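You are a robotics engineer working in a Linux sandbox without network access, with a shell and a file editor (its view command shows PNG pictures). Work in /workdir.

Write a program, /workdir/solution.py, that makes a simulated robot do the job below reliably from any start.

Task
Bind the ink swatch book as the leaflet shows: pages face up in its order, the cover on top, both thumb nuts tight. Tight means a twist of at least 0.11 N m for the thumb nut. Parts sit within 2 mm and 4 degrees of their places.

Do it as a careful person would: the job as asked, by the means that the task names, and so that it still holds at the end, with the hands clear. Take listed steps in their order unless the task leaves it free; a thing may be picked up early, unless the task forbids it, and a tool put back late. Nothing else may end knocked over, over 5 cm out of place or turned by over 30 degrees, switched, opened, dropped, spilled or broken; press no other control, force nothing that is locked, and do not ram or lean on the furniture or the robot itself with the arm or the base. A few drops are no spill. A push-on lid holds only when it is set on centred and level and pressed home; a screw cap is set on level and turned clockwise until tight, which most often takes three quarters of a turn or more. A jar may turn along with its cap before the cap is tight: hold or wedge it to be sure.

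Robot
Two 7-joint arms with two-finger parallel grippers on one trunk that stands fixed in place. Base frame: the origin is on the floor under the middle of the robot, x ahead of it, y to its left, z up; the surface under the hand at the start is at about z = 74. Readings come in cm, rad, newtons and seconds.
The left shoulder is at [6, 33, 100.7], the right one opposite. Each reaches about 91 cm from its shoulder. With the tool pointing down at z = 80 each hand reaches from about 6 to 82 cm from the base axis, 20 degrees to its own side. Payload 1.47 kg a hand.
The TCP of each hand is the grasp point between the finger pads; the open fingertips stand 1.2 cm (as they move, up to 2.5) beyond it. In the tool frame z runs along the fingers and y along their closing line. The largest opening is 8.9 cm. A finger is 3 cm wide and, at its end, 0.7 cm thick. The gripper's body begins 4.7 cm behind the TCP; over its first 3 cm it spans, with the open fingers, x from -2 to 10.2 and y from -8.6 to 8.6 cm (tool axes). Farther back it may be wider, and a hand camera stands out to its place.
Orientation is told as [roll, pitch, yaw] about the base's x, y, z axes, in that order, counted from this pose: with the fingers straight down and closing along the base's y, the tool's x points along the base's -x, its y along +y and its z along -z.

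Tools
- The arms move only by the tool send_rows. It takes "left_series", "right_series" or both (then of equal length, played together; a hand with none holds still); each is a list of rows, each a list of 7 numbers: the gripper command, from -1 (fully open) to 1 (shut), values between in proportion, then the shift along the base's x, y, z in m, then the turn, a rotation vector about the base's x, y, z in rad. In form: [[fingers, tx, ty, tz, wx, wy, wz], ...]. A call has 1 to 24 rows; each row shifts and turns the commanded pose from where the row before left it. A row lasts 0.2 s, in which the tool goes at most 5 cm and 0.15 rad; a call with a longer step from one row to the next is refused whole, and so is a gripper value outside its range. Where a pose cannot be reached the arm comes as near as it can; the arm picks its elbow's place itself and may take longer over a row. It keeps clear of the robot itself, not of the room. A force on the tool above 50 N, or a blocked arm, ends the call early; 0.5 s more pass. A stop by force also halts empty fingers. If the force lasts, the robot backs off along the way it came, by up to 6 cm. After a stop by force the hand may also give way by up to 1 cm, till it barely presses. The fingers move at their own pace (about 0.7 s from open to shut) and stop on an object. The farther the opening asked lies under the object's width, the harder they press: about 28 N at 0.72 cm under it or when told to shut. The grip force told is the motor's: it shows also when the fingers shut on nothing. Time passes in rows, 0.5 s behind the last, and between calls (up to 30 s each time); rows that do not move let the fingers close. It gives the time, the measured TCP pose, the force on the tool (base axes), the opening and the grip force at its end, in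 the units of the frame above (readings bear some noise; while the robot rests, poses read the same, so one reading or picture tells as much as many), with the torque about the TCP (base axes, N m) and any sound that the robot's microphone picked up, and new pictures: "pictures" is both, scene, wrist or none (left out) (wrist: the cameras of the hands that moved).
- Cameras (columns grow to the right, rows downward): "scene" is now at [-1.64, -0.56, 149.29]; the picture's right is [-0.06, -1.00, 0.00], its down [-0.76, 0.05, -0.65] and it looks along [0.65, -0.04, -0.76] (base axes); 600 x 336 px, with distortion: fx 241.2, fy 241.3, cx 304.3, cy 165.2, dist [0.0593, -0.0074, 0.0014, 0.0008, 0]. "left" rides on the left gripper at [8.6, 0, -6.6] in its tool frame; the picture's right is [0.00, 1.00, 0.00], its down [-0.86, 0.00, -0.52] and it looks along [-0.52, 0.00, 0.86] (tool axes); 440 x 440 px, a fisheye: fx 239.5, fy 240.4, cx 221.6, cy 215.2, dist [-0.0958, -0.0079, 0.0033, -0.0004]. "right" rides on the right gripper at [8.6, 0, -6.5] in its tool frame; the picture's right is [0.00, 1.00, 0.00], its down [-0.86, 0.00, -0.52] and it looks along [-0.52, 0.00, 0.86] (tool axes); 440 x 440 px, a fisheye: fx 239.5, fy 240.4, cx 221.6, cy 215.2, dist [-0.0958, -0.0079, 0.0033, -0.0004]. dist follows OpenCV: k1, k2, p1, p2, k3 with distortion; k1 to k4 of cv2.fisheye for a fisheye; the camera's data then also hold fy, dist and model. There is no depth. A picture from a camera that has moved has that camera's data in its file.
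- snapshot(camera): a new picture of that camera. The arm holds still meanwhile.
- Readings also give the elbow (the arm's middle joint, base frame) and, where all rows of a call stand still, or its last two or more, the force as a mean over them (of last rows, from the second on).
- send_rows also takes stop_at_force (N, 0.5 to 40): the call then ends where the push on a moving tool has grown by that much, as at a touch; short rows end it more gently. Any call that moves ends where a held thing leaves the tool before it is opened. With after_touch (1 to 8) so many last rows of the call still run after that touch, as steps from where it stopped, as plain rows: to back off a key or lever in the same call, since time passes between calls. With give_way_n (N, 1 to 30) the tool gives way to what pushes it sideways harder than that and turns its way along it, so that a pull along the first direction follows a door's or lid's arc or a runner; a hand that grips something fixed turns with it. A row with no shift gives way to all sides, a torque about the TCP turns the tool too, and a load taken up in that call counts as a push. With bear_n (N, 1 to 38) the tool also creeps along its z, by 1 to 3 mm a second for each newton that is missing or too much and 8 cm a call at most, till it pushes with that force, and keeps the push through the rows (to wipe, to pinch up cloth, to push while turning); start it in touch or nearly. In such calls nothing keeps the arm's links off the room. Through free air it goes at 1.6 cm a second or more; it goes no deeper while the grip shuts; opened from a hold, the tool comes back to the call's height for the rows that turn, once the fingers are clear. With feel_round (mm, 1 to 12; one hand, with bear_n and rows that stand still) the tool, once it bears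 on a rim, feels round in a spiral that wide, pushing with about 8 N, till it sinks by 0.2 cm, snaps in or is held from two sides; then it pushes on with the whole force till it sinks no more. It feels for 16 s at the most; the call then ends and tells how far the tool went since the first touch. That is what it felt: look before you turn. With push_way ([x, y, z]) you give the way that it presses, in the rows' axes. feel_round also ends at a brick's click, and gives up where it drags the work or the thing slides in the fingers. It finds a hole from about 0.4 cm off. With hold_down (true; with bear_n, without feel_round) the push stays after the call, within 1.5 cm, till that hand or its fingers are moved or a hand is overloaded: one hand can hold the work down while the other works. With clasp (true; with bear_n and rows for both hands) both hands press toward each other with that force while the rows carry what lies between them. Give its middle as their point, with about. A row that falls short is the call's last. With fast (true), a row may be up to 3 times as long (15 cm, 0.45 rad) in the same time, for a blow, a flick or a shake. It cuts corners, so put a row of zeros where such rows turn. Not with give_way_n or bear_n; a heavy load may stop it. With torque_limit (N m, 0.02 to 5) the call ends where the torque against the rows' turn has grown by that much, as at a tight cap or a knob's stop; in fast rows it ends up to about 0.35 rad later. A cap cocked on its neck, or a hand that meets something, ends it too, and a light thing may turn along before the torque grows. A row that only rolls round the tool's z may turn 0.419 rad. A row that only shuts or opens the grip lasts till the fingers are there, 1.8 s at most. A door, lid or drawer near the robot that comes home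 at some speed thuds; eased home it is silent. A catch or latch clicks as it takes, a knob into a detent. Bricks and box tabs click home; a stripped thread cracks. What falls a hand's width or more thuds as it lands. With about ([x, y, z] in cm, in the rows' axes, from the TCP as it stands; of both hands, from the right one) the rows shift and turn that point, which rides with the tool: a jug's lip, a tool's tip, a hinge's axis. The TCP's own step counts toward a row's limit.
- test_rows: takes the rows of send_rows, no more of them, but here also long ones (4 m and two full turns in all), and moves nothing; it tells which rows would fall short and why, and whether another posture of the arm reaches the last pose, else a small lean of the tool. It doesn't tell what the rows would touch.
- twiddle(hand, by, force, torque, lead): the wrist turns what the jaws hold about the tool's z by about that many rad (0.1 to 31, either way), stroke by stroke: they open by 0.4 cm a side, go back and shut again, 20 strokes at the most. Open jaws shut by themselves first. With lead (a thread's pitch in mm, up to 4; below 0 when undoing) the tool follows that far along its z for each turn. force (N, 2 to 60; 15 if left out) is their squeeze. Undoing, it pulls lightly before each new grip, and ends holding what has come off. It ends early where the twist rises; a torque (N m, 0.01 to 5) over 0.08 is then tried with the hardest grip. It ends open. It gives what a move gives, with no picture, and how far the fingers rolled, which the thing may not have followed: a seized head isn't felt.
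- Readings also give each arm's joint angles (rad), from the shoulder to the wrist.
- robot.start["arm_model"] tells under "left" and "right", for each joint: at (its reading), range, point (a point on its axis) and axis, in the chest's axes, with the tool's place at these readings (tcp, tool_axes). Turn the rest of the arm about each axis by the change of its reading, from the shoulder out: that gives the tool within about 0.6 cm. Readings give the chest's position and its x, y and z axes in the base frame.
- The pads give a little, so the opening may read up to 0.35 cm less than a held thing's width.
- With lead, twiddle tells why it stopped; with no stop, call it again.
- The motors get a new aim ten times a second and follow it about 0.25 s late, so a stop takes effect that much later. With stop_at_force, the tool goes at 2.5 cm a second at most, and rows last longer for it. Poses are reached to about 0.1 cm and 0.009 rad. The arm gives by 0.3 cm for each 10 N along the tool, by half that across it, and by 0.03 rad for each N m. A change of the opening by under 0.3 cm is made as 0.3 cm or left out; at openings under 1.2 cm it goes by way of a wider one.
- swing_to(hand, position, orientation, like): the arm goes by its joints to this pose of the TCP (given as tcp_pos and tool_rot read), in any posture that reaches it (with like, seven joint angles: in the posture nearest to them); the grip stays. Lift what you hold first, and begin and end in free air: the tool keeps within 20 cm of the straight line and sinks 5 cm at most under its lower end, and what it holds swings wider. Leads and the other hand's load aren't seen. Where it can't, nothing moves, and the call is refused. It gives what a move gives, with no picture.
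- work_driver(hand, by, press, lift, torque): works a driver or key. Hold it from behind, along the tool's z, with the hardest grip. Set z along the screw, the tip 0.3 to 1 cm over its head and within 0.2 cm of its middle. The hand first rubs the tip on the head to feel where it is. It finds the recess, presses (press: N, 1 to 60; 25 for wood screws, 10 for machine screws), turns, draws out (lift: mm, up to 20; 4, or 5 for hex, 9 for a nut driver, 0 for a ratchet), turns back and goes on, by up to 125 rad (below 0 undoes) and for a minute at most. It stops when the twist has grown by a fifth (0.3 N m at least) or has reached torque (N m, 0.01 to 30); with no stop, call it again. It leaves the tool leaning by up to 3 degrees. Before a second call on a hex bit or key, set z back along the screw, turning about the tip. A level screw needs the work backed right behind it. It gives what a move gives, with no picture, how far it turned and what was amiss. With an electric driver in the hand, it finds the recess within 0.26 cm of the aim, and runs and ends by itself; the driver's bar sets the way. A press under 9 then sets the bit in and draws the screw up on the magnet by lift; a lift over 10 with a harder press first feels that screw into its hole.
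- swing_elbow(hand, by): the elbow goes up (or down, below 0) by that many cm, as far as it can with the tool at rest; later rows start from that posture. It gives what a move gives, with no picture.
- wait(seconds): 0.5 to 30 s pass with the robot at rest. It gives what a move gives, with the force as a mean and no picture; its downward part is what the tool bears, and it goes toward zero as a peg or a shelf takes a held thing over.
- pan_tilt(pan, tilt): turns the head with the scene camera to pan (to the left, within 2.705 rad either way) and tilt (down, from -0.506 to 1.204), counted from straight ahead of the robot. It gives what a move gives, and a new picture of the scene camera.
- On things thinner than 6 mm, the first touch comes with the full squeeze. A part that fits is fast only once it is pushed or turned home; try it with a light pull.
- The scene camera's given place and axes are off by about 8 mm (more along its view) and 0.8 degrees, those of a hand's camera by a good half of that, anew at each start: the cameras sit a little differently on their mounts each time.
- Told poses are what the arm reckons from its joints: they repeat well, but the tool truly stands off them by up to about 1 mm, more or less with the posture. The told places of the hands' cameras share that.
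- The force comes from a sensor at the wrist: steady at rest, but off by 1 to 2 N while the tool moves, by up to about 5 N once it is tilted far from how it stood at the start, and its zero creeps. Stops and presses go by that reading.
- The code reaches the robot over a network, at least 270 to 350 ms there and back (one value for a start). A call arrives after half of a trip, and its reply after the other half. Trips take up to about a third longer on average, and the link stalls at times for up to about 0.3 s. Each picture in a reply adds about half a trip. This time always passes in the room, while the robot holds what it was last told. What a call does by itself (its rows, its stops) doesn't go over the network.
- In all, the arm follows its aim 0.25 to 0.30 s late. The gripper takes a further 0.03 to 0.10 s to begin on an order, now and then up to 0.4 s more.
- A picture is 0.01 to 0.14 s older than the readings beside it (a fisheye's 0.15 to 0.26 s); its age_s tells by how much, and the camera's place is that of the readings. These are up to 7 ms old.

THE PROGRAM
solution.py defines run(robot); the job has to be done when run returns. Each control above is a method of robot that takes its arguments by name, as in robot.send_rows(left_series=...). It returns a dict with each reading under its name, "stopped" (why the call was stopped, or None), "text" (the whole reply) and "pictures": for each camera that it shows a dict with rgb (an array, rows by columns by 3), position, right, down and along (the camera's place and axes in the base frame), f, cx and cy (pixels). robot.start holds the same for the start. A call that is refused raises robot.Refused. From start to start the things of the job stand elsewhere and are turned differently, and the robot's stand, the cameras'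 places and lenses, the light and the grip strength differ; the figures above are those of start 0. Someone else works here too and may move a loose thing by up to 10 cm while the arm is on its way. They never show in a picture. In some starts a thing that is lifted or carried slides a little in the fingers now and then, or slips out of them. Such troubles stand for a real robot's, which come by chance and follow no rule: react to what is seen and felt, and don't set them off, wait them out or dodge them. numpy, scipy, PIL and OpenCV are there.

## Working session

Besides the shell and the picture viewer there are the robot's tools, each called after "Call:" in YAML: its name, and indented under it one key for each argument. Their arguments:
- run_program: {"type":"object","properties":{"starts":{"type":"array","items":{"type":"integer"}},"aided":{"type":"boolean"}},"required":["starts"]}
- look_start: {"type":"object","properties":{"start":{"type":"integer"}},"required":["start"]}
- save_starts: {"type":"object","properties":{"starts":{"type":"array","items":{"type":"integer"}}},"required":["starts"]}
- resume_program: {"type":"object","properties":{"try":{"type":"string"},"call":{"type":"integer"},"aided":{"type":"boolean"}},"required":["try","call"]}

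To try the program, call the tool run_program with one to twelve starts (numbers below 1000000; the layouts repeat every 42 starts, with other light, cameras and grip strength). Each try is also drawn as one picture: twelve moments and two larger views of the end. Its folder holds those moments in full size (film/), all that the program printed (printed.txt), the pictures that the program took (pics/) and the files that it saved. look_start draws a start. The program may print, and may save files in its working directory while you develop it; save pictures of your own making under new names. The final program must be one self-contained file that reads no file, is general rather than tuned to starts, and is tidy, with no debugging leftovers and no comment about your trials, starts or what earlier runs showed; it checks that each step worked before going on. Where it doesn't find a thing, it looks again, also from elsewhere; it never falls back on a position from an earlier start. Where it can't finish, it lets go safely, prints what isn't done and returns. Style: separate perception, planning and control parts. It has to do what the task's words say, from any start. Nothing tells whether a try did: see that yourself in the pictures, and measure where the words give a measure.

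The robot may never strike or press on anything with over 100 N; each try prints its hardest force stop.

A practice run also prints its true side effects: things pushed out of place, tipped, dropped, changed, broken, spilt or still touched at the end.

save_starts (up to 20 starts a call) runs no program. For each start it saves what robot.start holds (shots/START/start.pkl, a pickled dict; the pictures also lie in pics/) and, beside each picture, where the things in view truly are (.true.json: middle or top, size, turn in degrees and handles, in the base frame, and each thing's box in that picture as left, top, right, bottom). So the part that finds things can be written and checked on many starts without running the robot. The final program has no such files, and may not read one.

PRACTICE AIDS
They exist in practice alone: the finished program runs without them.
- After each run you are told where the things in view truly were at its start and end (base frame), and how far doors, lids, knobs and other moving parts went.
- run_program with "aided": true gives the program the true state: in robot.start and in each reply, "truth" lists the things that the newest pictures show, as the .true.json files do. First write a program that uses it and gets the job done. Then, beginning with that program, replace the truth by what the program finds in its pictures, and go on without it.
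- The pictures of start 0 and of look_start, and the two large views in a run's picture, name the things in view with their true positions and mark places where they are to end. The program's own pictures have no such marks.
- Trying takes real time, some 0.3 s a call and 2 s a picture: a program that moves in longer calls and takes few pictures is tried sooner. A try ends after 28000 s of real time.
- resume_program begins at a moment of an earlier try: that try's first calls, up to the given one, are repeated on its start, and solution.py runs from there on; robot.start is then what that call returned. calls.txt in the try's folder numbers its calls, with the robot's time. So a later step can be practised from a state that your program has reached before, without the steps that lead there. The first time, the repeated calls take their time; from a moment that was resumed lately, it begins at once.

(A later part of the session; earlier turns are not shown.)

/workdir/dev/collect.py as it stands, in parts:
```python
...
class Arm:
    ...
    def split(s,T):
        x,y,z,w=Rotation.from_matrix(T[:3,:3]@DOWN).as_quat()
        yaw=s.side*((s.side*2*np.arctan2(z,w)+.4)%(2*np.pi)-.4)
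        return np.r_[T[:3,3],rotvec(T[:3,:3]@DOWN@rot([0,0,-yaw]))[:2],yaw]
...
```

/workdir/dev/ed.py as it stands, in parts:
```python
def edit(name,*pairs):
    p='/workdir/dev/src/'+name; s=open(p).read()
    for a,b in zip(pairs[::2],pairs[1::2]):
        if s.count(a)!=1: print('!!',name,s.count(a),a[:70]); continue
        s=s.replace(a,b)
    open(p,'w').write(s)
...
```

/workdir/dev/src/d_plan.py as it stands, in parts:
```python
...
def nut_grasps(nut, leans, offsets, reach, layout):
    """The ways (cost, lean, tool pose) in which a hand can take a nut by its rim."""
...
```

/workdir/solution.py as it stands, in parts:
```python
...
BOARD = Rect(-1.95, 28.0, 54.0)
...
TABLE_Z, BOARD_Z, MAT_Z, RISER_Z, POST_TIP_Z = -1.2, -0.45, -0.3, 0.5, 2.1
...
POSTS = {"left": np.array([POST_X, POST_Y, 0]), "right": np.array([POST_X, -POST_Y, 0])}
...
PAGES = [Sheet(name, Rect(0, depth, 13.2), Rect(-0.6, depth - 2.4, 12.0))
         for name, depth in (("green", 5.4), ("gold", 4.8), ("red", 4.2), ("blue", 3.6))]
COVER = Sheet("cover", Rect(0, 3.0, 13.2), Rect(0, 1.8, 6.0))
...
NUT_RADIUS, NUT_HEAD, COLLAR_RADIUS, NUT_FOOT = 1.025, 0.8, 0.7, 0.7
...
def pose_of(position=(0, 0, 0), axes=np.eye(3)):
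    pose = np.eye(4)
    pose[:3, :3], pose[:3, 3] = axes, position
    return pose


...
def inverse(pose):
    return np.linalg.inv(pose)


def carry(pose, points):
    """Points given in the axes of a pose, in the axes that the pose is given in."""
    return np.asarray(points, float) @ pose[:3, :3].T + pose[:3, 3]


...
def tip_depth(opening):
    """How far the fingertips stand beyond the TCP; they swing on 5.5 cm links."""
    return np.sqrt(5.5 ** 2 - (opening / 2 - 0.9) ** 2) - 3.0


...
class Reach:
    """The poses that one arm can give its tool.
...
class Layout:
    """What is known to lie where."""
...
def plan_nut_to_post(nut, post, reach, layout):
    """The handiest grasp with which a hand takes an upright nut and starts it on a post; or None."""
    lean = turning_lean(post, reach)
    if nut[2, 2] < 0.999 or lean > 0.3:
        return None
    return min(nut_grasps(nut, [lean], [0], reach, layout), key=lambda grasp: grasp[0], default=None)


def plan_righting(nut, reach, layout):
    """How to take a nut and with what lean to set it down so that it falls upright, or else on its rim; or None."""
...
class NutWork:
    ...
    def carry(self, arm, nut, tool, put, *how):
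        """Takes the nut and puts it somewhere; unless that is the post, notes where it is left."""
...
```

```bash
cd /workdir; cat dev/src/d_plan.py
```

```text
# =============================================================================
# Planning
# =============================================================================

TRAVEL_Z = POST_TIP_Z + 1.2  # the fingertips' height on the way
SHEET_BITE, LEAST_BITE = 0.65, 0.12  # how far the fingertips reach under a sheet's face
SHEET_PLAY, NUT_OPENING = 1.2, 3.3  # how much wider than a sheet, and how wide for a nut, the fingers open

# Which hand takes a sheet to what pose, with the tool's pose in the sheet's axes.
SheetMove = namedtuple("SheetMove", "cost hand hold goal")


class Reach:
    """The poses that one arm can give its tool.

    The wrist angle is 0 with the camera on the side away from the shoulder."""

    UPPER_ARM, FOREARM, SPAN = 29.7, 35.1, 64.0
    WRIST_OFFSET, WRIST_LENGTH, WRIST_RANGE = 7.6, 24.7, 2.65

    def __init__(self, shoulder):
        self.shoulder = shoulder

    def stretch(self, tool):
        """The way from the shoulder to the wrist, along and across the tool."""
        x, y, z = (tool[:3, 3] - self.shoulder) @ tool[:3, :3]
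        return z - self.WRIST_LENGTH, np.hypot(x, y) - self.WRIST_OFFSET

    def slack(self, tool):
        return self.SPAN - np.hypot(*self.stretch(tool))

    def bend(self, tool):
        """The angle between forearm and tool; the arm moves badly when they are nearly in line."""
        length = np.hypot(*self.stretch(tool))
        cosine = (self.FOREARM ** 2 + length ** 2 - self.UPPER_ARM ** 2) / (2 * self.FOREARM * length)
        return bearing(self.stretch(tool)) - np.arccos(min(cosine, 1))

    def inward(self, place):
        return unit((self.shoulder - place) * [1, 1, 0])

    def yaw_for(self, place, wrist):
        return bearing(self.inward(place)) + wrist

    def coordinates(self, tool):
        """Position, tilt about x and y, and wrist angle."""
        axes = tool[:3, :3] @ TOOL_DOWN
        yaw = np.arctan2(axes[1, 0] - axes[0, 1], axes[0, 0] + axes[1, 1])
        wrist = (yaw - self.yaw_for(tool[:3, 3], 0) + np.pi) % (2 * np.pi) - np.pi
        return np.r_[tool[:3, 3], rotation_vector(axes @ rotation(-yaw * Z))[:2], wrist]

    def tool_at(self, coordinates):
        place, tilt = coordinates[:3], np.r_[coordinates[3:5], 0]
        return pose_of(place, rotation(tilt) @ tool_axes(self.yaw_for(place, coordinates[5])))

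    def wrist(self, tool):
        return self.coordinates(tool)[5]

    def allows(self, tool):
        return self.slack(tool) > 0.4 and self.bend(tool) > 0.3 and abs(self.wrist(tool)) < self.WRIST_RANGE


class Layout:
    """What is known to lie where."""

    def __init__(self):
        self.leaflet = pose_of((15, 0, TABLE_Z), rotation(-LEAFLET_SLOPE * Y))  # kept clear till it is seen
        self.sheets = {}  # the poses of loose sheets
        self.risers = {}  # the tops of the risers that they lay on at first
        self.nuts = []  # the places of loose nuts
        self.bound = []  # the sheets on the posts, from the bottom up
        self.capped = []  # the names of the posts that carry a nut
        self.mishaps = 0  # how often the present step has failed
        self.dice = np.random.default_rng(0)

    def whim(self):
        """A random cost that grows with the mishaps, so that a failed plan is not just repeated."""
        return 0.1 * self.mishaps * self.dice.random()

    def place_of(self, sheet):
        level = self.bound.index(sheet) if sheet in self.bound else len(self.bound)
        return pose_of((POST_X + HOLE_INSET - sheet.outline.depth / 2, 0, (level + 1) * SHEET_THICKNESS))

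    def without(self, sheet):
        rest = copy(self)
        rest.sheets = {other: pose for other, pose in self.sheets.items() if other != sheet}
        return rest

    def book(self):
        return [(self.place_of(sheet), sheet.outline) for sheet in self.bound]

    def tops(self):
        """The upper faces (pose, outline) of everything on the table."""
        tops = [(pose_of(BOARD_Z * Z), BOARD), (pose_of(MAT_Z * Z), MAT), (np.eye(4), FRAME), *self.book(),
                (shifted(self.leaflet, -1.3 * X), grown(LEAFLET, 1.0))]
        tops += [(pose_of(post + POST_TIP_Z * Z), Rect(0, 0.6, 0.6)) for post in POSTS.values()]
        tops += [(pose_of(POSTS[name] + POST_TIP_Z * Z), NUT_OUTLINE) for name in self.capped]
        tops += [(pose, sheet.outline) for sheet, pose in self.sheets.items()]
        tops += [(pose @ pose_of(y * Y), Rect(0, sheet.outline.depth - RISER_WIDTH, RISER_WIDTH))
                 for sheet, pose in self.risers.items() for y in (RISER_Y, -RISER_Y)]
        return tops + [(pose_of(place + NUT_RADIUS * Z), NUT_OUTLINE) for place in self.nuts]

    def drawings(self):
        """The flat things (pose, outline) that show parts which are not there."""
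        return [(shifted(self.leaflet, -X), grown(LEAFLET, 1.0))]

    def not_nuts(self):
        """The flat things on which nothing counts as a loose nut."""
        screens = self.drawings() + ([] if COVER in self.bound else self.book())
        screens += [(pose_of(POSTS[name] + THREAD_TOP_Z * Z), grown(NUT_OUTLINE, 0.6)) for name in self.capped]
        return screens + [(pose, grown(sheet.outline, 0.4)) for sheet, pose in self.sheets.items()]

    def floor(self, points, margin=0.2):
        """The height of whatever stands under or over these points."""
        heights = np.full(points.shape[:-1], TABLE_Z)
        for pose, outline in self.tops():
            offsets = points - pose[:3, 3]
            offsets[..., 2] = -offsets[..., :2] @ pose[:2, 2] / pose[2, 2]
            covered = outside(outline, offsets @ pose[:3, :3]) < margin
            heights[covered] = np.maximum(heights, pose[2, 3] + offsets[..., 2])[covered]
        return heights

    def headroom(self, tool, *openings):
        """How far the hand could sink before it meets something."""
        points = carry(tool, np.concatenate([hand_points(opening) for opening in openings]))
        return np.min(points[:, 2] - self.floor(points))

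    def free_spots(self, room, near):
        """Points of the mat with this rectangle of bare mat round them, the nearest first."""
        spots = lattice(np.arange(-13, 10.0), np.arange(-24, 25.0), MAT_Z).reshape(-1, 3)
        probes = lattice(np.linspace(-1, 1, 9) * room.depth / 2, np.linspace(-1, 1, 11) * room.length / 2)
        bare = np.all(np.abs(self.floor(spots[:, None] + probes.reshape(-1, 3)) - MAT_Z) < 0.01, 1)
        return sorted(spots[bare], key=lambda spot: np.linalg.norm(spot - near))


def levelled(pose, height):
    return pose_of((*pose[:2, 3], height), rotation(yaw_of(pose) * Z))


def flattened(pose):
    """A sheet's measured pose without a slight slope across its width, which pictures tell poorly."""
    slope = pose[2, 0] if abs(pose[2, 0]) < 0.1 else 0.0
    return pose @ pose_of(axes=rotation(slope * Y))


def settled_sheet(pose):
    """A sheet's measured pose, made exact where it lies flat on the risers, the mat or the table."""
    for support in (RISER_Z, MAT_Z, TABLE_Z):
        if abs(pose[2, 3] - support - SHEET_THICKNESS) < 0.25 and abs(pose[2, 0]) < 0.05 and abs(pose[2, 1]) < 0.015:
            return levelled(pose, support + SHEET_THICKNESS)
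    return pose


def settled_nut(pose, layout):
    """A nut's measured pose, made exact where it stands on its collar or lies on its face."""
    floor = np.median(layout.floor(pose[:3, 3] + 0.5 * circle(7), margin=0))
    for axes, height in ((np.eye(3), NUT_FOOT), (rotation(np.pi * X), NUT_HEAD / 2)):
        if pose[:3, 2] @ axes[:, 2] > np.cos(0.25):
            resting = abs(pose[2, 3] - floor - height) < 0.4
            return pose_of((*pose[:2, 3], floor + height if resting else pose[2, 3]), axes)
    return pose


def in_free_air(tool, opening, reach, layout):
    """A tool pose raised to travel height and drawn in till it is in reach and clear of everything."""
    tool = shifted(tool, max(0.0, TRAVEL_Z - carry(tool, hand_points(opening))[:, 2].min()) * Z)
    for _ in range(150):
        if reach.slack(tool) >= 0 and layout.headroom(tool, opening) > 0.8:
            return tool
        tool = shifted(tool, 0.25 * reach.inward(tool[:3, 3]))
    raise Trouble("there is no free way for the hand")


def route(start, goal, opening, reach, layout):
    """Poses in free air from over one pose to over another, turning the way that the wrist can."""
    first, last = reach.coordinates(start), reach.coordinates(goal)
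    count = 2 + int(max(np.linalg.norm((last - first)[:3]) / 3.5, np.linalg.norm((last - first)[3:]) / 0.4))
    return [in_free_air(reach.tool_at(via), opening, reach, layout) for via in np.linspace(first, last, count)]


def pinch(tips, axes, width):
    """The tool pose that has the middle of its fingertips at this point."""
    return pose_of(tips - tip_depth(width) * axes[:, 2], axes)


def span(sheet, hold):
    """How far apart the fingers are on a sheet."""
    return np.abs(hold[:3, 1]) @ (sheet.outline.depth, 0, SHEET_THICKNESS)


def deepest_hold(sheet, offset, axes, start, goal, layout):
    """A hold on a sheet, as deep as the things round it allow, and how far the fingers then reach under its face."""
    width = span(sheet, axes)
    hold = pinch(offset * Y + (SHEET_BITE + abs(axes[2, 1]) * sheet.outline.depth / 2) * axes[:, 2], axes, width)
    threading = shifted(goal, (POST_TIP_Z - 0.2 - goal[2, 3]) * Z)
    room = min(layout.headroom(start @ hold, width, width + SHEET_PLAY) / -(start @ hold)[2, 2],
               layout.headroom(threading @ hold, width) / -(threading @ hold)[2, 2])
    corners = lattice(FINGER_WIDTH * SIDES / 2, width * SIDES / 2, tip_depth(width) + min(0.0, room))
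    return hold @ pose_of(min(0.0, room - 0.15) * Z), -carry(hold, corners)[..., 2].min(0).max()


def sheet_move(sheet, start, goal, reaches, layout):
    """The handiest way to take a sheet from one pose to another; its cost is infinite if there is none."""
    rolls = np.r_[0.04 * np.arange(-3, 4), np.arcsin(start[2, 0]) * np.array([0.6, 0.8, 1])]
    choices = product((0, 1, -1, 2, -2, 3, -3, 4, -4), 0.1 * np.arange(-2, 5), np.unique(rolls), SIDES)
    ranked = sorted((0.004 * abs(offset) ** 3 + 1.3 * abs(lean) + 3 * abs(roll) + layout.whim(),
                     offset, lean, roll, way) for offset, lean, roll, way in choices)
    best, least_bite = SheetMove(np.inf, None, None, goal), LEAST_BITE / (1 + layout.mishaps)
    for least_cost, offset, lean, roll, way in ranked:
        if least_cost > best.cost:
            break
        hold, bite = deepest_hold(sheet, offset, tool_axes(way * np.pi / 2, lean, way * roll), start, goal, layout)
        for hand, reach in reaches.items():
            if bite > least_bite and reach.allows(start @ hold) and reach.allows(goal @ hold):
                camera_outward = way * reach.inward(goal[:3, 3]) @ goal[:3, 1] < 0
                cost = (least_cost + 0.4 * max(0.0, SHEET_BITE / bite - 1) + 0.25 * camera_outward
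                        + 0.1 / (1 + reach.slack(start @ hold)))
                best = min(best, SheetMove(cost, hand, hold, goal), key=lambda move: move.cost)
    return best


def plan_sheet_move(sheet, start, reaches, layout):
    """A sheet's next move: to its place, or first onto the mat, where it can be taken better."""
    place = layout.place_of(sheet)
    best = sheet_move(sheet, start, place, reaches, layout)
    middle = np.mean([reach.shoulder for reach in reaches.values()], 0) * Y - 10 * X
    room = Rect(0, sheet.outline.depth + 3.2, sheet.outline.length + 1)
    for spot in layout.free_spots(room, middle)[:24:4] if best.cost > 1.4 else []:
        flat = pose_of(spot + SHEET_THICKNESS * Z)
        relay = sheet_move(sheet, start, flat @ pose_of(axes=rotation(-np.arcsin(start[2, 0]) * Y)), reaches, layout)
        if relay.cost < np.inf and sheet_move(sheet, flat, place, reaches, layout).cost < np.inf:
            return relay if relay.cost + 1 < best.cost else best
    if best.cost == np.inf:
        raise Trouble(f"neither hand can take the {sheet.name} sheet")
    return best


def plan_setting_aside(tool, load, reach, layout):
    """The tool pose that sets a held thing of this outline down on bare mat, turned as it is."""
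    for spot in layout.free_spots(grown(load, 2.0), tool[:3, 3]):
        goal = pose_of(spot + tip_depth(load.depth) * Z, tool[:3, :3])
        if reach.slack(goal) > 1:
            return goal
    return tool


def nut_hold(centre, yaw, lean, bite=0.4, offset=0.0):
    """The tool pose that holds the nut at this place by its rim."""
    axes = tool_axes(yaw, lean)
    return pinch(centre + axes @ [offset, 0, bite], axes, 2 * NUT_RADIUS)


def stroke_yaws(post, lean, reach):
    """The tool's yaws, in clockwise order, at which it reaches a nut on this post with this lean."""
    yaws = reach.yaw_for(post, np.arange(2.4, -2.41, -0.1))
    return [yaw for yaw in yaws if reach.allows(nut_hold(post + POST_TIP_Z * Z, yaw, lean))]


def turning_lean(post, reach):
    """The least lean with which a hand can make good strokes on this post; infinite if there is none."""
    return next((lean for lean in (0, 0.15, 0.3, 0.45, 0.6) if len(stroke_yaws(post, lean, reach)) > 18), np.inf)


def nut_grasps(nut, leans, offsets, reach, layout):
    """The ways (cost, lean, tool pose) in which a hand can take a nut by its rim."""
    centre, axis = nut[:3, 3], nut[:3, 2]
    flat = abs(axis[2]) > 0.9
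    yaws = np.arange(24) * np.pi / 12 + (0 if flat else bearing(axis))
    pinches = sorted((abs(offset) + 3 * (0.6 - bite) ** 2, offset, bite)
                     for offset, bite in product(offsets, (0.6, 0.4, 0.2, 0.0, -0.2)))
    for yaw, lean in product(yaws, leans):
        askew = abs(tool_axes(yaw)[:, 1] @ axis)
        if askew > 0.27 or not reach.allows(nut_hold(centre, yaw, lean)):
            continue
        for weakness, offset, bite in pinches:
            tool = nut_hold(centre, yaw, lean, bite, offset)
            if layout.headroom(tool, 2 * NUT_RADIUS, NUT_OPENING) > 0.15:
                cramped = layout.headroom(tool, NUT_OPENING + 1.2) < 0
                cost = (weakness + 2 * askew + 0.5 * abs(lean) + 0.2 * cramped
                        + 0.03 * abs(reach.wrist(tool) - 1.5) + layout.whim())
                yield cost, lean, tool
                break


def plan_nut_to_post(nut, post, reach, layout):
    """The handiest grasp with which a hand takes an upright nut and starts it on a post; or None."""
    lean = turning_lean(post, reach)
    if nut[2, 2] < 0.999 or lean > 0.3:
        return None
    return min(nut_grasps(nut, [lean], [0], reach, layout), key=lambda grasp: grasp[0], default=None)


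def plan_righting(nut, reach, layout):
    """How to take a nut and with what lean to set it down so that it falls upright, or else on its rim; or None."""
    options = []
    offsets = np.arange(-0.9, 1.0, 0.3)
    for cost, _, tool in nut_grasps(nut, np.arange(-0.45, 0.7, 0.15), offsets, reach, layout):
        axis, held = nut[:3, 2] @ tool[:3, :3], carry(inverse(tool), nut[:3, 3])
        for release in np.arange(-0.3, 1.25, 0.15):
            tilt = np.arccos(np.clip((tool_axes(0, release) @ axis)[2], -1, 1))
            shortfall = 3 * np.clip(tilt - 0.45, 0, 0.6) + 6 * max(0, tilt - 1.8)
            fall = FINGER_WIDTH / 2 * abs(np.sin(release)) + held[0] * np.sin(release)
            options.append((cost + 0.3 * (fall + abs(release) + tilt) + shortfall, tool, release))
    return min(options, key=lambda option: option[0], default=None)


def plan_staging(nut, tool, lean, hand, reaches, layout):
    """The tool pose that sets a held nut down on bare mat where both hands reach it."""
    reach, held = reaches[hand], carry(inverse(tool), nut[:3, 3])
    wrist = reach.wrist(tool)
    sideways = np.copysign(1.3, wrist) * np.array([1, -1])  # a deep lean outward would fold the wrist over
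    wrists = sideways if lean > 0.4 else [wrist.clip(-2.3, 2.3)]
    for spot, wrist in product(layout.free_spots(Rect(0, 8.0, 8.0), nut[:3, 3]), wrists):
        if all(other.slack(nut_hold(spot, 0, 0)) > 2 for other in reaches.values()):
            axes = tool_axes(reach.yaw_for(spot, wrist), lean)
            upright = abs((axes @ tool[:3, :3].T @ nut[:3, 2])[2])
            goal = pose_of(spot + (1.15 - 0.35 * upright ** 2) * Z - axes @ held, axes)
            room = layout.headroom(goal, 2 * NUT_RADIUS, NUT_OPENING)
            if reach.allows(goal) and room > -1.5:
                return shifted(goal, max(0.0, 0.1 - room) * Z)
    raise Trouble("there is no room on the mat for a nut")
```

```bash
cd /workdir; cat > dev/pm.py <<'E'
import sys, cv2, numpy as np, glob, os
d=sys.argv[1]; names=sys.argv[2].split(','); cols=int(sys.argv[3]) if len(sys.argv)>3 else 3
ims=[]
for n in names:
    f=glob.glob(f'/workdir/runs/{d}/pics/{int(n):03d}_*.png')[0]
    im=cv2.imread(f); im=(im*1.3).clip(0,255).astype(np.uint8); cv2.putText(im,os.path.basename(f)[:-4],(5,20),0,.7,(0,255,255),2); ims.append(im)
while len(ims)%cols: ims.append(ims[0]*0)
cv2.imwrite(sys.argv[4] if len(sys.argv)>4 else '/workdir/v.png',np.vstack([np.hstack(ims[i:i+cols]) for i in range(0,len(ims),cols)]))
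E
python3 dev/pm.py 034_start305 334,401 2 /workdir/v2.png; ls runs/034_start306/pics | grep png | tail -72 | head -16| tr '\n' ' '; python3 dev/pm.py 034_start306 418,420,422,427,433,441,623,627,631
```

```text
222_left.png 227_right.png 229_right.png 232_right.png 236_right.png 242_right.png 249_left.png 399_left.png 403_right.png 405_right.png 408_right.png 412_right.png 418_right.png 420_right.png 422_right.png 427_right.png 
```

View /workdir/v2.png

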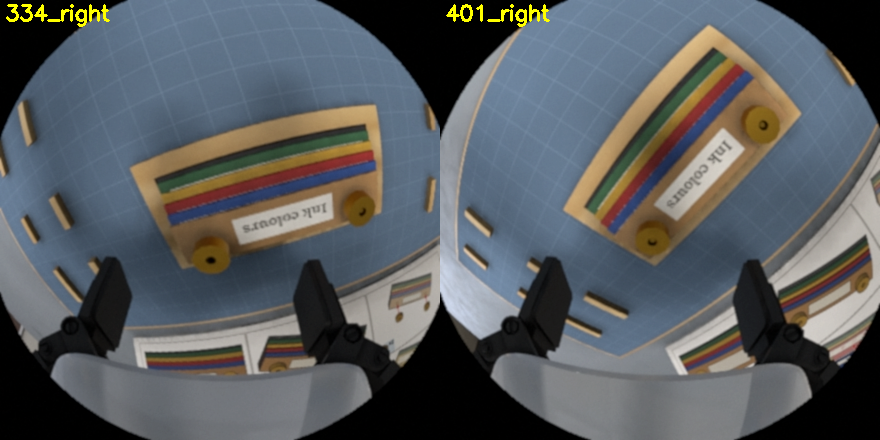

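View /workdir/v.png

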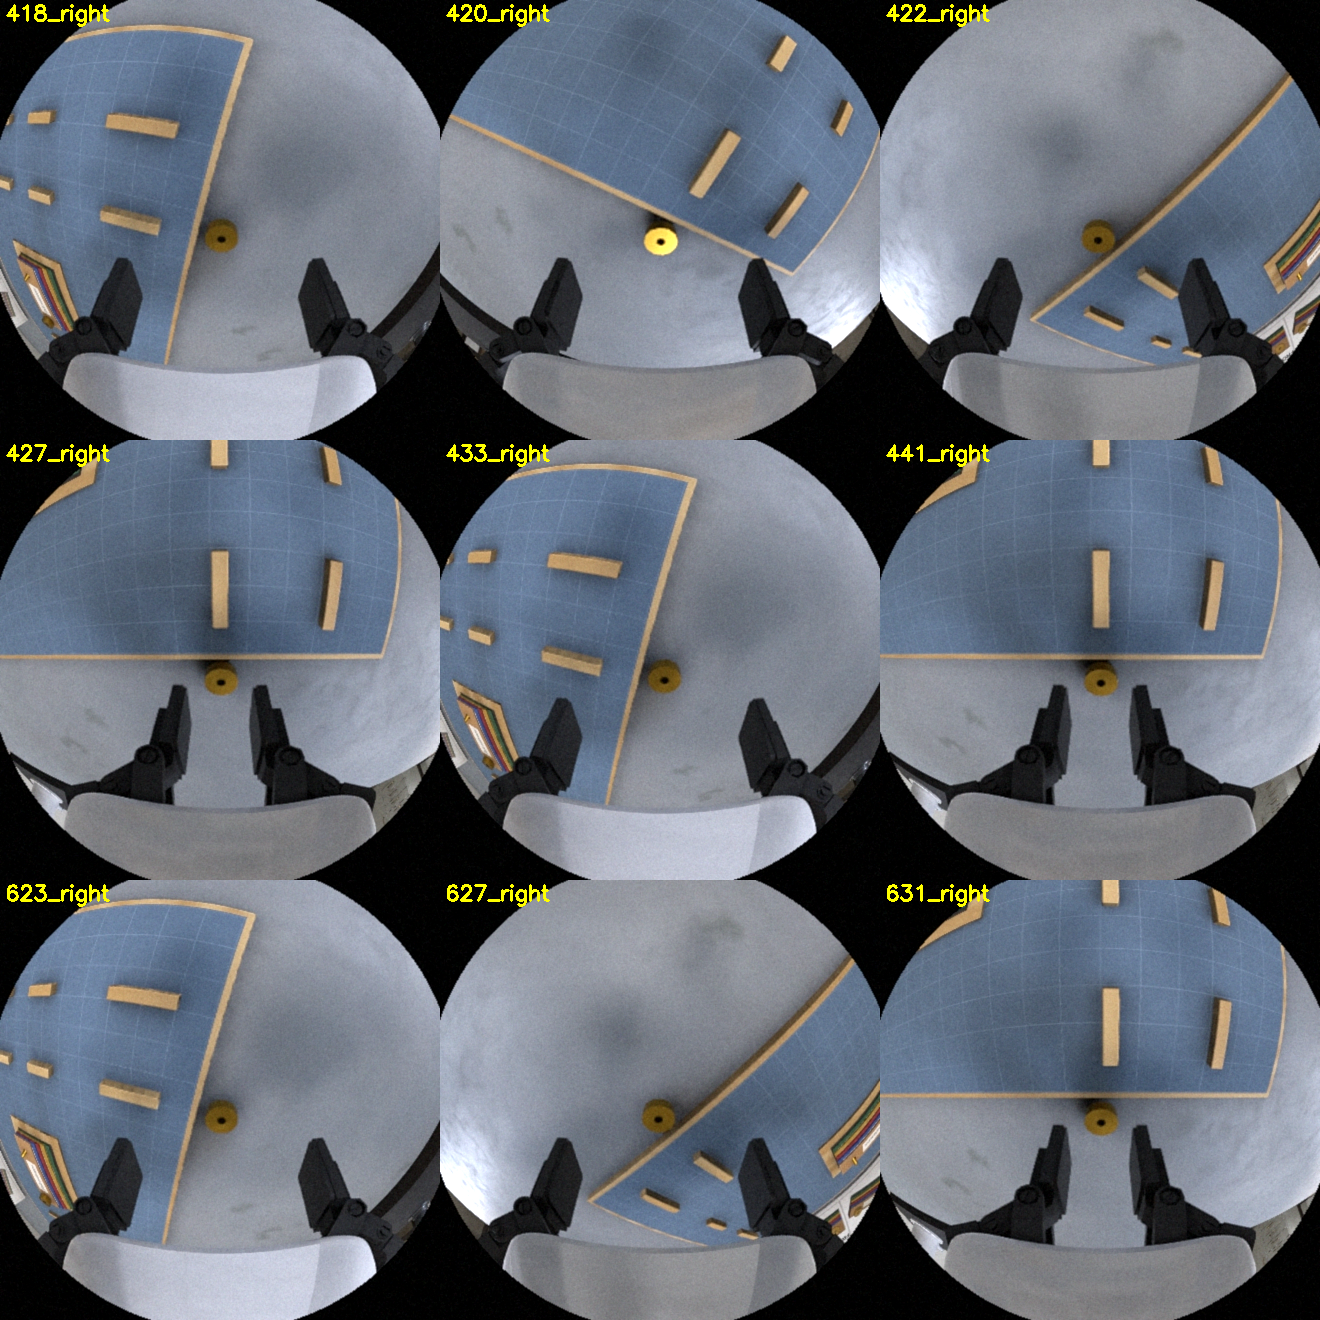

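```bash
cd /workdir/dev; cat build.sh ed.py; cat sol.py | head -20; cat tnut.py | head -50; cat > t20.py <<'E'
import sys; sys.path.insert(0,'/workdir')
from solution import *
L=Layout(); L.bound=PAGES+[COVER]
reach=Reach(np.array([6-68.5,-33+4.5,100.7-75.0]))
for d in (1.05,1.2,1.4,1.6,1.8,2.0,2.4):
    nut=pose_of((BOARD.x-14-d,-15,TABLE_Z+NUT_FOOT))
    g=plan_nut_to_post(nut,POSTS['right'],reach,L)
    r=plan_righting(nut,reach,L)
    f=lambda tool:(carry(inverse(tool),nut[:3,3])-[0,0,tip_depth(2.05)]).round(2)
    print(d, g and (round(g[0],2),g[1],f(g[2])), r and (round(r[0],2),f(r[1]),r[1][:3,2].round(2),round(r[2],2)))
E
python3 t20.py
```

```text
#!/bin/bash
# build.sh: sol.py (dev, with recorder) ; build.sh dev -> solution.py with recorder ; build.sh final -> clean solution.py
cd /workdir/dev; cat src/[a-z]_*.py rec.py > sol.py
[ "$1" = dev ] && cp sol.py ../solution.py
[ "$1" = final ] && cat src/[a-z]_*.py | grep -v '# dev$' > ../solution.py
exit 0
def edit(name,*pairs):
    p='/workdir/dev/src/'+name; s=open(p).read()
    for a,b in zip(pairs[::2],pairs[1::2]):
        if s.count(a)!=1: print('!!',name,s.count(a),a[:70]); continue
        s=s.replace(a,b)
    open(p,'w').write(s)
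def block(name,start,end,new):
    p='/workdir/dev/src/'+name; s=open(p).read()
    assert s.count(start)==1,(start,s.count(start))
    i=s.index(start); j=s.index(end,i+1) if end else len(s)
    open(p,'w').write(s[:i]+new+s[j:])
"""Binds the ink swatch book: pages and cover onto the posts, then both thumb nuts tight.

Lengths are in cm and angles in rad. Poses are 4 x 4 matrices in board axes unless said otherwise.
The file has five parts: known shapes, perception, planning, control and the job.
"""
from collections import namedtuple
from contextlib import suppress
from copy import copy
from functools import lru_cache
from itertools import permutations, product

import cv2
import numpy as np
from scipy.ndimage import gaussian_filter1d
from scipy.optimize import least_squares
from scipy.spatial.transform import Rotation


# =============================================================================
# Known shapes and geometry
from sol import *
import time
def ax(a): 
    a=unit(np.array(a,float)); v=np.cross(Z,a); return rotation(unit(v)*np.arccos(a[2])) if np.linalg.norm(v)>1e-6 else (np.eye(3) if a[2]>0 else rotation(np.pi*X))
C=[((63.45,-4.5),(5.359,28.33,-.2),(-.06,1,0)),((63.45,.5),(13.177,23.06,-.15),(1,.04,0)),((63.45,.5),(-18.34,18.48,-.8),(0,0,-1)),((63.45,.5),(-9,16,.1),(0,0,-1)),((63.45,.5),(-17,7.6,-.2),(1,0,0)),((63.45,.5),(-17,7.6,-.2),(-1,0,0)),((68.45,10.5),(-17,24.8,-.2),(1,0,0)),((68.45,10.5),(-17,24.8,-.2),(-1,0,0)),((63.45,.5),(-9,16,.7),(.6,.8,0)),((63.45,.5),(-9,16,.7),(1,-.3,0)),((63.45,.5),(-9,16,.7),(-1,.3,0))]
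for b,p,a in C:
    F=np.array([*b,75.2]); R={h:Reach(np.array([6,33*s,100.7])-F) for h,s in (('left',1),('right',-1))}
    L=Layout(); L.bound=PAGES+[COVER]; L.leaflet=pose_of((15.5,-5,TABLE_Z),rotation(-LEAFLET_SLOPE*Y))
    nut=pose_of(p,ax(a)); t=time.time()
    for h in R:
        r=plan_righting(nut,R[h],L)
        if r is None: print(p,a,h,None); continue
        c,tool,rel=r; g=plan_staging(nut,tool,rel,h,R,L); n2=g@inverse(tool)@nut
        print(p,a,h,'cost %.2f wrist %.1f lean %.2f'%(c,R[h].wrist(tool),np.arcsin(tool[2,0])),'held',carry(inverse(tool),nut[:3,3]),'rel %.2f'%rel,'wrist %.1f'%R[h].wrist(g),'nut',n2[:3,3],'tilt %.0f'%np.degrees(tilt_of(n2)),'%.1fs'%(time.time()-t))
1.05 None (np.float64(1.07), array([ 0.9,  0. , -0.4]), array([-0.,  0., -1.]), np.float64(0.0))
1.2 None (np.float64(0.77), array([ 0.6,  0. , -0.4]), array([-0.,  0., -1.]), np.float64(0.0))
1.4 (np.float64(1.97), 0, array([0. , 0. , 0.2])) (np.float64(0.77), array([ 0.6,  0. , -0.4]), array([-0.,  0., -1.]), np.float64(0.0))
1.6 (np.float64(1.97), 0, array([0. , 0. , 0.2])) (np.float64(0.47), array([ 0.3,  0. , -0.4]), array([-0.,  0., -1.]), np.float64(0.0))
1.8 (np.float64(0.17), 0, array([ 0. ,  0. , -0.4])) (np.float64(0.17), array([ 0. ,  0. , -0.4]), array([-0.,  0., -1.]), np.float64(0.0))
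2.0 (np.float64(0.17), 0, array([ 0. ,  0. , -0.4])) (np.float64(0.17), array([ 0. ,  0. , -0.4]), array([-0.,  0., -1.]), np.float64(0.0))
2.4 (np.float64(0.17), 0, array([ 0. ,  0. , -0.4])) (np.float64(0.17), array([ 0. ,  0. , -0.4]), array([-0.,  0., -1.]), np.float64(0.0))
```

```bash
cd /workdir/dev; python3 - <<'E'
from ed import *
edit('d_plan.py','''    """The handiest grasp with which a hand takes an upright nut and starts it on a post; or None."""''','''    """The handiest firm grasp with which a hand takes an upright nut and starts it on a post; or None."""''',
'''    return min(nut_grasps(nut, [lean], [0], reach, layout), key=lambda grasp: grasp[0], default=None)
''','''    firm = (grasp for grasp in nut_grasps(nut, [lean], [0], reach, layout) if grasp[0] < 1)
    return min(firm, key=lambda grasp: grasp[0], default=None)
''')
E
./build.sh final; python3 t20.py; ./build.sh dev; cat summ.py
```

```text
1.05 None (np.float64(1.07), array([ 0.9,  0. , -0.4]), array([-0.,  0., -1.]), np.float64(0.0))
1.2 None (np.float64(0.77), array([ 0.6,  0. , -0.4]), array([-0.,  0., -1.]), np.float64(0.0))
1.4 None (np.float64(0.77), array([ 0.6,  0. , -0.4]), array([-0.,  0., -1.]), np.float64(0.0))
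1.6 None (np.float64(0.47), array([ 0.3,  0. , -0.4]), array([-0.,  0., -1.]), np.float64(0.0))
1.8 (np.float64(0.17), 0, array([ 0. ,  0. , -0.4])) (np.float64(0.17), array([ 0. ,  0. , -0.4]), array([-0.,  0., -1.]), np.float64(0.0))
2.0 (np.float64(0.17), 0, array([ 0. ,  0. , -0.4])) (np.float64(0.17), array([ 0. ,  0. , -0.4]), array([-0.,  0., -1.]), np.float64(0.0))
2.4 (np.float64(0.17), 0, array([ 0. ,  0. , -0.4])) (np.float64(0.17), array([ 0. ,  0. , -0.4]), array([-0.,  0., -1.]), np.float64(0.0))
import sys,glob,re
for d in sorted(glob.glob('/workdir/runs/%03d_*'%int(sys.argv[1])),key=lambda d:int(d.split('start')[1])):
    try: L=open(d+'/trace.txt').read().strip().split('\n')
    except: continue
    tw=[];prev=False
    for l in L:
        if ' twist ' in l:
            if not prev: tw.append([])
            tw[-1].append(float(l.split()[3]))
        prev=' twist ' in l
    s=int(d.split('start')[1])
    print('==',s,'L%d'%(s%42),'t',L[-1].split()[1] if L[-1][:1].isdigit() else '?','set-on',sum('set on' in l for l in L),'stage',sum(' stage ' in l for l in L),'plans',sum(' plan ' in l for l in L),'tw',[(len(t),sorted(t)[-2:]) for t in tw][:6],open(d+'/printed.txt').read().strip()[:200])
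    T=[l for l in L if re.search('TROUBLE|REFUSED|Error|short |SOUND',l)]
    for l in T[:int(sys.argv[2]) if len(sys.argv)>2 else 8]: print('    ',l[:200].replace('TROUBLE ',''))
```

Call:
run_program:
  starts: [306,312,313,314,315,316,317,318,319,320,321,322]
  aided: true

```text
start 306: the program ran to its end; ended at 979 s after 466 calls; force stops 0; side effects: none; picture: runs/035_start306/film.png
truly, at the start (base frame, cm): green swatch page middle [72.1, -22.5, 75.8], turned -90.0 degrees; gold swatch page middle [56.9, -22.5, 75.8], turned -90.0 degrees; red swatch page middle [72.7, 13.5, 75.8], turned -90.0 degrees; blue swatch page middle [65.0, -22.5, 75.8], turned -90.0 degrees; swatch book cover middle [65.3, 13.5, 75.8], turned -90.0 degrees; thumb nut middle [58.5, -10.1, 75.4], turned 94.0 degrees; thumb nut middle [51.0, -19.6, 74.5], turned 62.0 degrees; binding board middle [66.5, -4.5, 74.8], turned -90.0 degrees; binding plate middle [68.5, -4.5, 76.1], turned -90.0 degrees
truly, at the end (base frame, cm): green swatch page middle [68.6, -4.4, 75.3], turned -90.0 degrees; gold swatch page middle [68.9, -4.5, 75.5], turned -90.0 degrees; red swatch page middle [69.1, -4.5, 75.8], turned -90.0 degrees; blue swatch page middle [69.5, -4.5, 76.0], turned -90.0 degrees; swatch book cover middle [69.8, -4.5, 76.2], turned -90.0 degrees; thumb nut middle [70.0, 0.1, 76.9], turned 47.0 degrees; thumb nut middle [70.0, -9.1, 76.9], turned 8.0 degrees

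start 312: the program ran to its end; ended at 766 s after 416 calls; force stops 0; side effects: none; picture: runs/035_start312/film.png
truly, at the start (base frame, cm): green swatch page middle [67.1, -22.5, 75.8], turned -90.0 degrees; gold swatch page middle [51.9, -22.5, 75.8], turned -90.0 degrees; red swatch page middle [67.7, 13.5, 75.8], turned -90.0 degrees; blue swatch page middle [60.0, -22.5, 75.8], turned -90.0 degrees; swatch book cover middle [60.3, 13.5, 75.8], turned -90.0 degrees; thumb nut middle [57.9, -2.8, 75.4], turned -43.0 degrees; thumb nut middle [47.9, 15.0, 75.4], turned -99.0 degrees; binding board middle [61.5, -4.5, 74.8], turned -90.0 degrees; binding plate middle [63.5, -4.5, 76.1], turned -90.0 degrees
truly, at the end (base frame, cm): green swatch page middle [63.6, -4.5, 75.3], turned -90.0 degrees; gold swatch page middle [63.9, -4.5, 75.5], turned -91.0 degrees; red swatch page middle [64.2, -4.5, 75.8], turned -91.0 degrees; blue swatch page middle [64.5, -4.4, 76.0], turned -91.0 degrees; swatch book cover middle [64.8, -4.4, 76.3], turned -91.0 degrees; thumb nut middle [65.0, -9.1, 76.9], turned -97.0 degrees; thumb nut middle [65.1, 0.1, 76.9], turned -154.0 degrees; binding board middle [61.5, -4.5, 74.8], turned -90.0 degrees; binding plate middle [63.5, -4.5, 76.1], turned -91.0 degrees

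start 313: the program ran to its end; ended at 794 s after 424 calls; force stops 0; side effects: none; picture: runs/035_start313/film.png
truly, at the start (base frame, cm): green swatch page middle [67.1, -17.5, 75.8], turned -90.0 degrees; gold swatch page middle [51.9, -17.5, 75.8], turned -90.0 degrees; red swatch page middle [67.7, 18.5, 75.8], turned -90.0 degrees; blue swatch page middle [60.0, -17.5, 75.8], turned -90.0 degrees; swatch book cover middle [60.3, 18.5, 75.8], turned -90.0 degrees; thumb nut middle [55.7, 6.0, 75.4], turned -60.0 degrees; thumb nut middle [45.9, 7.7, 74.5], turned -98.0 degrees; binding board middle [61.5, 0.5, 74.8], turned -90.0 degrees; binding plate middle [63.4, 0.5, 76.1], turned -90.0 degrees
truly, at the end (base frame, cm): green swatch page middle [63.6, 0.5, 75.3], turned -91.0 degrees; gold swatch page middle [63.9, 0.5, 75.5], turned -90.0 degrees; red swatch page middle [64.2, 0.5, 75.8], turned -91.0 degrees; blue swatch page middle [64.5, 0.4, 76.0], turned -90.0 degrees; swatch book cover middle [64.8, 0.4, 76.2], turned -90.0 degrees; thumb nut middle [65.0, -4.1, 76.9], turned -107.0 degrees; thumb nut middle [65.0, 5.1, 76.9], turned -137.0 degrees

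start 314: the program ran to its end; ended at 739 s after 392 calls; force stops 0; side effects: none; picture: runs/035_start314/film.png
truly, at the start (base frame, cm): green swatch page middle [67.1, -17.5, 75.8], turned -90.0 degrees; gold swatch page middle [51.9, -17.5, 75.8], turned -90.0 degrees; red swatch page middle [67.7, 18.5, 75.8], turned -90.0 degrees; blue swatch page middle [60.0, -17.5, 75.8], turned -90.0 degrees; swatch book cover middle [60.3, 18.5, 75.8], turned -90.0 degrees; thumb nut middle [50.1, -0.5, 75.4], turned 8.0 degrees; thumb nut middle [51.6, 10.5, 75.4], turned -30.0 degrees; binding board middle [61.5, 0.5, 74.8], turned -90.0 degrees; binding plate middle [63.4, 0.5, 76.1], turned -90.0 degrees
truly, at the end (base frame, cm): green swatch page middle [63.6, 0.5, 75.3], turned -90.0 degrees; gold swatch page middle [63.9, 0.5, 75.5], turned -90.0 degrees; red swatch page middle [64.2, 0.5, 75.8], turned -91.0 degrees; blue swatch page middle [64.4, 0.5, 76.0], turned -91.0 degrees; swatch book cover middle [64.8, 0.5, 76.2], turned -91.0 degrees; thumb nut middle [65.0, -4.1, 76.9], turned -60.0 degrees; thumb nut middle [65.1, 5.1, 76.9], turned -84.0 degrees

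start 315: the program ran to its end; ended at 735 s after 382 calls; force stops 0; side effects: none; picture: runs/035_start315/film.png
truly, at the start (base frame, cm): green swatch page middle [67.1, -7.5, 75.8], turned -90.0 degrees; gold swatch page middle [51.9, -7.5, 75.8], turned -90.0 degrees; red swatch page middle [67.7, 28.5, 75.8], turned -90.0 degrees; blue swatch page middle [60.0, -7.5, 75.8], turned -90.0 degrees; swatch book cover middle [60.3, 28.5, 75.8], turned -90.0 degrees; thumb nut middle [54.6, 30.8, 75.4], turned 124.0 degrees; thumb nut middle [54.0, 11.5, 75.4], turned 85.0 degrees; binding board middle [61.5, 10.5, 74.8], turned -90.0 degrees; binding plate middle [63.5, 10.5, 76.1], turned -90.0 degrees
truly, at the end (base frame, cm): green swatch page middle [63.6, 10.5, 75.3], turned -90.0 degrees; gold swatch page middle [63.9, 10.5, 75.5], turned -90.0 degrees; red swatch page middle [64.2, 10.5, 75.8], turned -90.0 degrees; blue swatch page middle [64.5, 10.5, 76.0], turned -90.0 degrees; swatch book cover middle [64.8, 10.4, 76.2], turned -90.0 degrees; thumb nut middle [65.1, 15.0, 76.9], turned 46.0 degrees; thumb nut middle [65.0, 5.8, 76.9], turned 26.0 degrees; binding board middle [61.5, 10.5, 74.8], turned -90.0 degrees; binding plate middle [63.5, 10.5, 76.1], turned -91.0 degrees

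start 316: the program ran to its end; ended at 780 s after 401 calls; force stops 0; side effects: none; picture: runs/035_start316/film.png
truly, at the start (base frame, cm): green swatch page middle [67.1, -17.5, 75.8], turned -90.0 degrees; gold swatch page middle [51.9, -17.5, 75.8], turned -90.0 degrees; red swatch page middle [67.7, 18.5, 75.8], turned -90.0 degrees; blue swatch page middle [60.0, -17.5, 75.8], turned -90.0 degrees; swatch book cover middle [60.3, 18.5, 75.8], turned -90.0 degrees; thumb nut middle [74.0, 24.8, 75.4], turned -23.0 degrees; thumb nut middle [56.4, -3.8, 75.4], turned -87.0 degrees; binding board middle [61.5, 0.5, 74.8], turned -90.0 degrees; binding plate middle [63.4, 0.5, 76.1], turned -90.0 degrees
truly, at the end (base frame, cm): green swatch page middle [63.6, 0.5, 75.3], turned -90.0 degrees; gold swatch page middle [63.9, 0.5, 75.5], turned -90.0 degrees; red swatch page middle [64.2, 0.4, 75.8], turned -91.0 degrees; blue swatch page middle [64.5, 0.6, 76.0], turned -91.0 degrees; swatch book cover middle [64.8, 0.5, 76.2], turned -90.0 degrees; thumb nut middle [65.1, 5.1, 76.9], turned -88.0 degrees; thumb nut middle [65.0, -4.1, 76.9], turned -135.0 degrees

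start 317: the program ran to its end; ended at 913 s after 434 calls; force stops 0; side effects: none; picture: runs/035_start317/film.png
truly, at the start (base frame, cm): green swatch page middle [72.1, -22.5, 75.8], turned -90.0 degrees; gold swatch page middle [56.9, -22.5, 75.8], turned -90.0 degrees; red swatch page middle [72.7, 13.5, 75.8], turned -90.0 degrees; blue swatch page middle [65.0, -22.5, 75.8], turned -90.0 degrees; swatch book cover middle [65.3, 13.5, 75.8], turned -90.0 degrees; thumb nut middle [55.9, -4.1, 75.4], turned -148.0 degrees; thumb nut middle [59.9, -10.5, 75.4], turned -8.0 degrees; binding board middle [66.5, -4.5, 74.8], turned -90.0 degrees; binding plate middle [68.5, -4.5, 76.1], turned -90.0 degrees
truly, at the end (base frame, cm): green swatch page middle [68.6, -4.5, 75.3], turned -90.0 degrees; gold swatch page middle [68.8, -4.5, 75.5], turned -90.0 degrees; red swatch page middle [69.1, -4.5, 75.8], turned -90.0 degrees; blue swatch page middle [69.4, -4.5, 76.0], turned -90.0 degrees; swatch book cover middle [69.8, -4.5, 76.2], turned -90.0 degrees; thumb nut middle [70.0, 0.1, 76.9], turned 150.0 degrees; thumb nut middle [69.9, -9.1, 76.9], turned -60.0 degrees

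start 318: the program ran to its end; ended at 755 s after 408 calls; force stops 0; side effects: none; picture: runs/035_start318/film.png
truly, at the start (base frame, cm): green swatch page middle [67.1, -22.5, 75.8], turned -90.0 degrees; gold swatch page middle [51.9, -22.5, 75.8], turned -90.0 degrees; red swatch page middle [67.7, 13.5, 75.8], turned -90.0 degrees; blue swatch page middle [60.0, -22.5, 75.8], turned -90.0 degrees; swatch book cover middle [60.3, 13.5, 75.8], turned -90.0 degrees; thumb nut middle [51.3, 3.7, 75.4], turned -24.0 degrees; thumb nut middle [47.6, 10.7, 75.4], turned 73.0 degrees; binding board middle [61.5, -4.5, 74.8], turned -90.0 degrees; binding plate middle [63.5, -4.5, 76.1], turned -90.0 degrees
truly, at the end (base frame, cm): green swatch page middle [63.6, -4.5, 75.3], turned -90.0 degrees; gold swatch page middle [63.9, -4.6, 75.5], turned -91.0 degrees; red swatch page middle [64.2, -4.5, 75.8], turned -91.0 degrees; blue swatch page middle [64.5, -4.5, 76.0], turned -91.0 degrees; swatch book cover middle [64.8, -4.5, 76.2], turned -91.0 degrees; thumb nut middle [65.0, -9.2, 76.9], turned -84.0 degrees; thumb nut middle [65.1, 0.0, 76.9], turned 24.0 degrees; binding board middle [61.5, -4.5, 74.8], turned -90.0 degrees; binding plate middle [63.5, -4.5, 76.1], turned -91.0 degrees

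start 319: the program ran to its end; ended at 904 s after 435 calls; force stops 0; side effects: none; picture: runs/035_start319/film.png
truly, at the start (base frame, cm): green swatch page middle [72.1, -22.5, 75.8], turned -90.0 degrees; gold swatch page middle [56.9, -22.5, 75.8], turned -90.0 degrees; red swatch page middle [72.7, 13.5, 75.8], turned -90.0 degrees; blue swatch page middle [65.0, -22.5, 75.8], turned -90.0 degrees; swatch book cover middle [65.3, 13.5, 75.8], turned -90.0 degrees; thumb nut middle [55.4, -9.4, 75.4], turned -121.0 degrees; thumb nut middle [64.1, 24.4, 74.5], turned 102.0 degrees
truly, at the end (base frame, cm): green swatch page middle [68.6, -4.4, 75.3], turned -90.0 degrees; gold swatch page middle [68.9, -4.4, 75.5], turned -90.0 degrees; red swatch page middle [69.2, -4.4, 75.8], turned -90.0 degrees; blue swatch page middle [69.5, -4.4, 76.0], turned -90.0 degrees; swatch book cover middle [69.8, -4.4, 76.3], turned -90.0 degrees; thumb nut middle [70.0, -9.1, 76.9], turned -179.0 degrees; thumb nut middle [70.0, 0.1, 76.9], turned 21.0 degrees

start 320: the program ran to its end; ended at 796 s after 427 calls; force stops 0; side effects: none; picture: runs/035_start320/film.png
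truly, at the start (base frame, cm): green swatch page middle [67.1, -17.5, 75.8], turned -90.0 degrees; gold swatch page middle [51.9, -17.5, 75.8], turned -90.0 degrees; red swatch page middle [67.7, 18.5, 75.8], turned -90.0 degrees; blue swatch page middle [60.0, -17.5, 75.8], turned -90.0 degrees; swatch book cover middle [60.3, 18.5, 75.8], turned -90.0 degrees; thumb nut middle [72.8, 25.8, 75.4], turned 55.0 degrees; thumb nut middle [45.0, 18.9, 74.5], turned -135.0 degrees; binding board middle [61.5, 0.5, 74.8], turned -90.0 degrees; binding plate middle [63.5, 0.5, 76.1], turned -90.0 degrees
truly, at the end (base frame, cm): green swatch page middle [63.5, 0.4, 75.3], turned -90.0 degrees; gold swatch page middle [63.8, 0.5, 75.5], turned -91.0 degrees; red swatch page middle [64.1, 0.4, 75.8], turned -91.0 degrees; blue swatch page middle [64.4, 0.4, 76.0], turned -91.0 degrees; swatch book cover middle [64.7, 0.4, 76.2], turned -91.0 degrees; thumb nut middle [65.0, 5.0, 76.9], turned -4.0 degrees; thumb nut middle [64.9, -4.2, 76.9], turned -1.0 degrees

start 321: the program ran to its end; ended at 957 s after 444 calls; force stops 0; side effects: none; picture: runs/035_start321/film.png
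truly, at the start (base frame, cm): green swatch page middle [72.1, -22.5, 75.8], turned -90.0 degrees; gold swatch page middle [56.9, -22.5, 75.8], turned -90.0 degrees; red swatch page middle [72.7, 13.5, 75.8], turned -90.0 degrees; blue swatch page middle [65.0, -22.5, 75.8], turned -90.0 degrees; swatch book cover middle [65.3, 13.5, 75.8], turned -90.0 degrees; thumb nut middle [55.8, -0.8, 75.4], turned -113.0 degrees; thumb nut middle [53.7, 13.4, 75.4], turned -59.0 degrees; binding board middle [66.5, -4.5, 74.8], turned -90.0 degrees; binding plate middle [68.5, -4.5, 76.1], turned -90.0 degrees
truly, at the end (base frame, cm): green swatch page middle [68.6, -4.4, 75.3], turned -90.0 degrees; gold swatch page middle [68.8, -4.5, 75.5], turned -91.0 degrees; red swatch page middle [69.1, -4.5, 75.8], turned -91.0 degrees; blue swatch page middle [69.4, -4.5, 76.0], turned -91.0 degrees; swatch book cover middle [69.7, -4.5, 76.2], turned -91.0 degrees; thumb nut middle [69.9, -9.1, 76.9], turned 175.0 degrees; thumb nut middle [70.0, 0.1, 76.9], turned -59.0 degrees

start 322: the program ran to its end; ended at 757 s after 401 calls; force stops 0; side effects: none; picture: runs/035_start322/film.png
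truly, at the start (base frame, cm): green swatch page middle [67.1, -17.5, 75.8], turned -90.0 degrees; gold swatch page middle [51.9, -17.5, 75.8], turned -90.0 degrees; red swatch page middle [67.7, 18.5, 75.8], turned -90.0 degrees; blue swatch page middle [60.0, -17.5, 75.8], turned -90.0 degrees; swatch book cover middle [60.3, 18.5, 75.8], turned -90.0 degrees; thumb nut middle [53.8, -5.0, 75.4], turned 22.0 degrees; thumb nut middle [49.2, 19.3, 75.4], turned -133.0 degrees; binding board middle [61.5, 0.5, 74.8], turned -90.0 degrees; binding plate middle [63.4, 0.5, 76.1], turned -90.0 degrees
truly, at the end (base frame, cm): green swatch page middle [63.6, 0.5, 75.3], turned -91.0 degrees; gold swatch page middle [63.9, 0.5, 75.5], turned -90.0 degrees; red swatch page middle [64.2, 0.5, 75.8], turned -91.0 degrees; blue swatch page middle [64.5, 0.5, 76.0], turned -91.0 degrees; swatch book cover middle [64.8, 0.5, 76.3], turned -91.0 degrees; thumb nut middle [65.0, -4.1, 76.9], turned -41.0 degrees; thumb nut middle [65.1, 5.1, 76.9], turned 161.0 degrees
```

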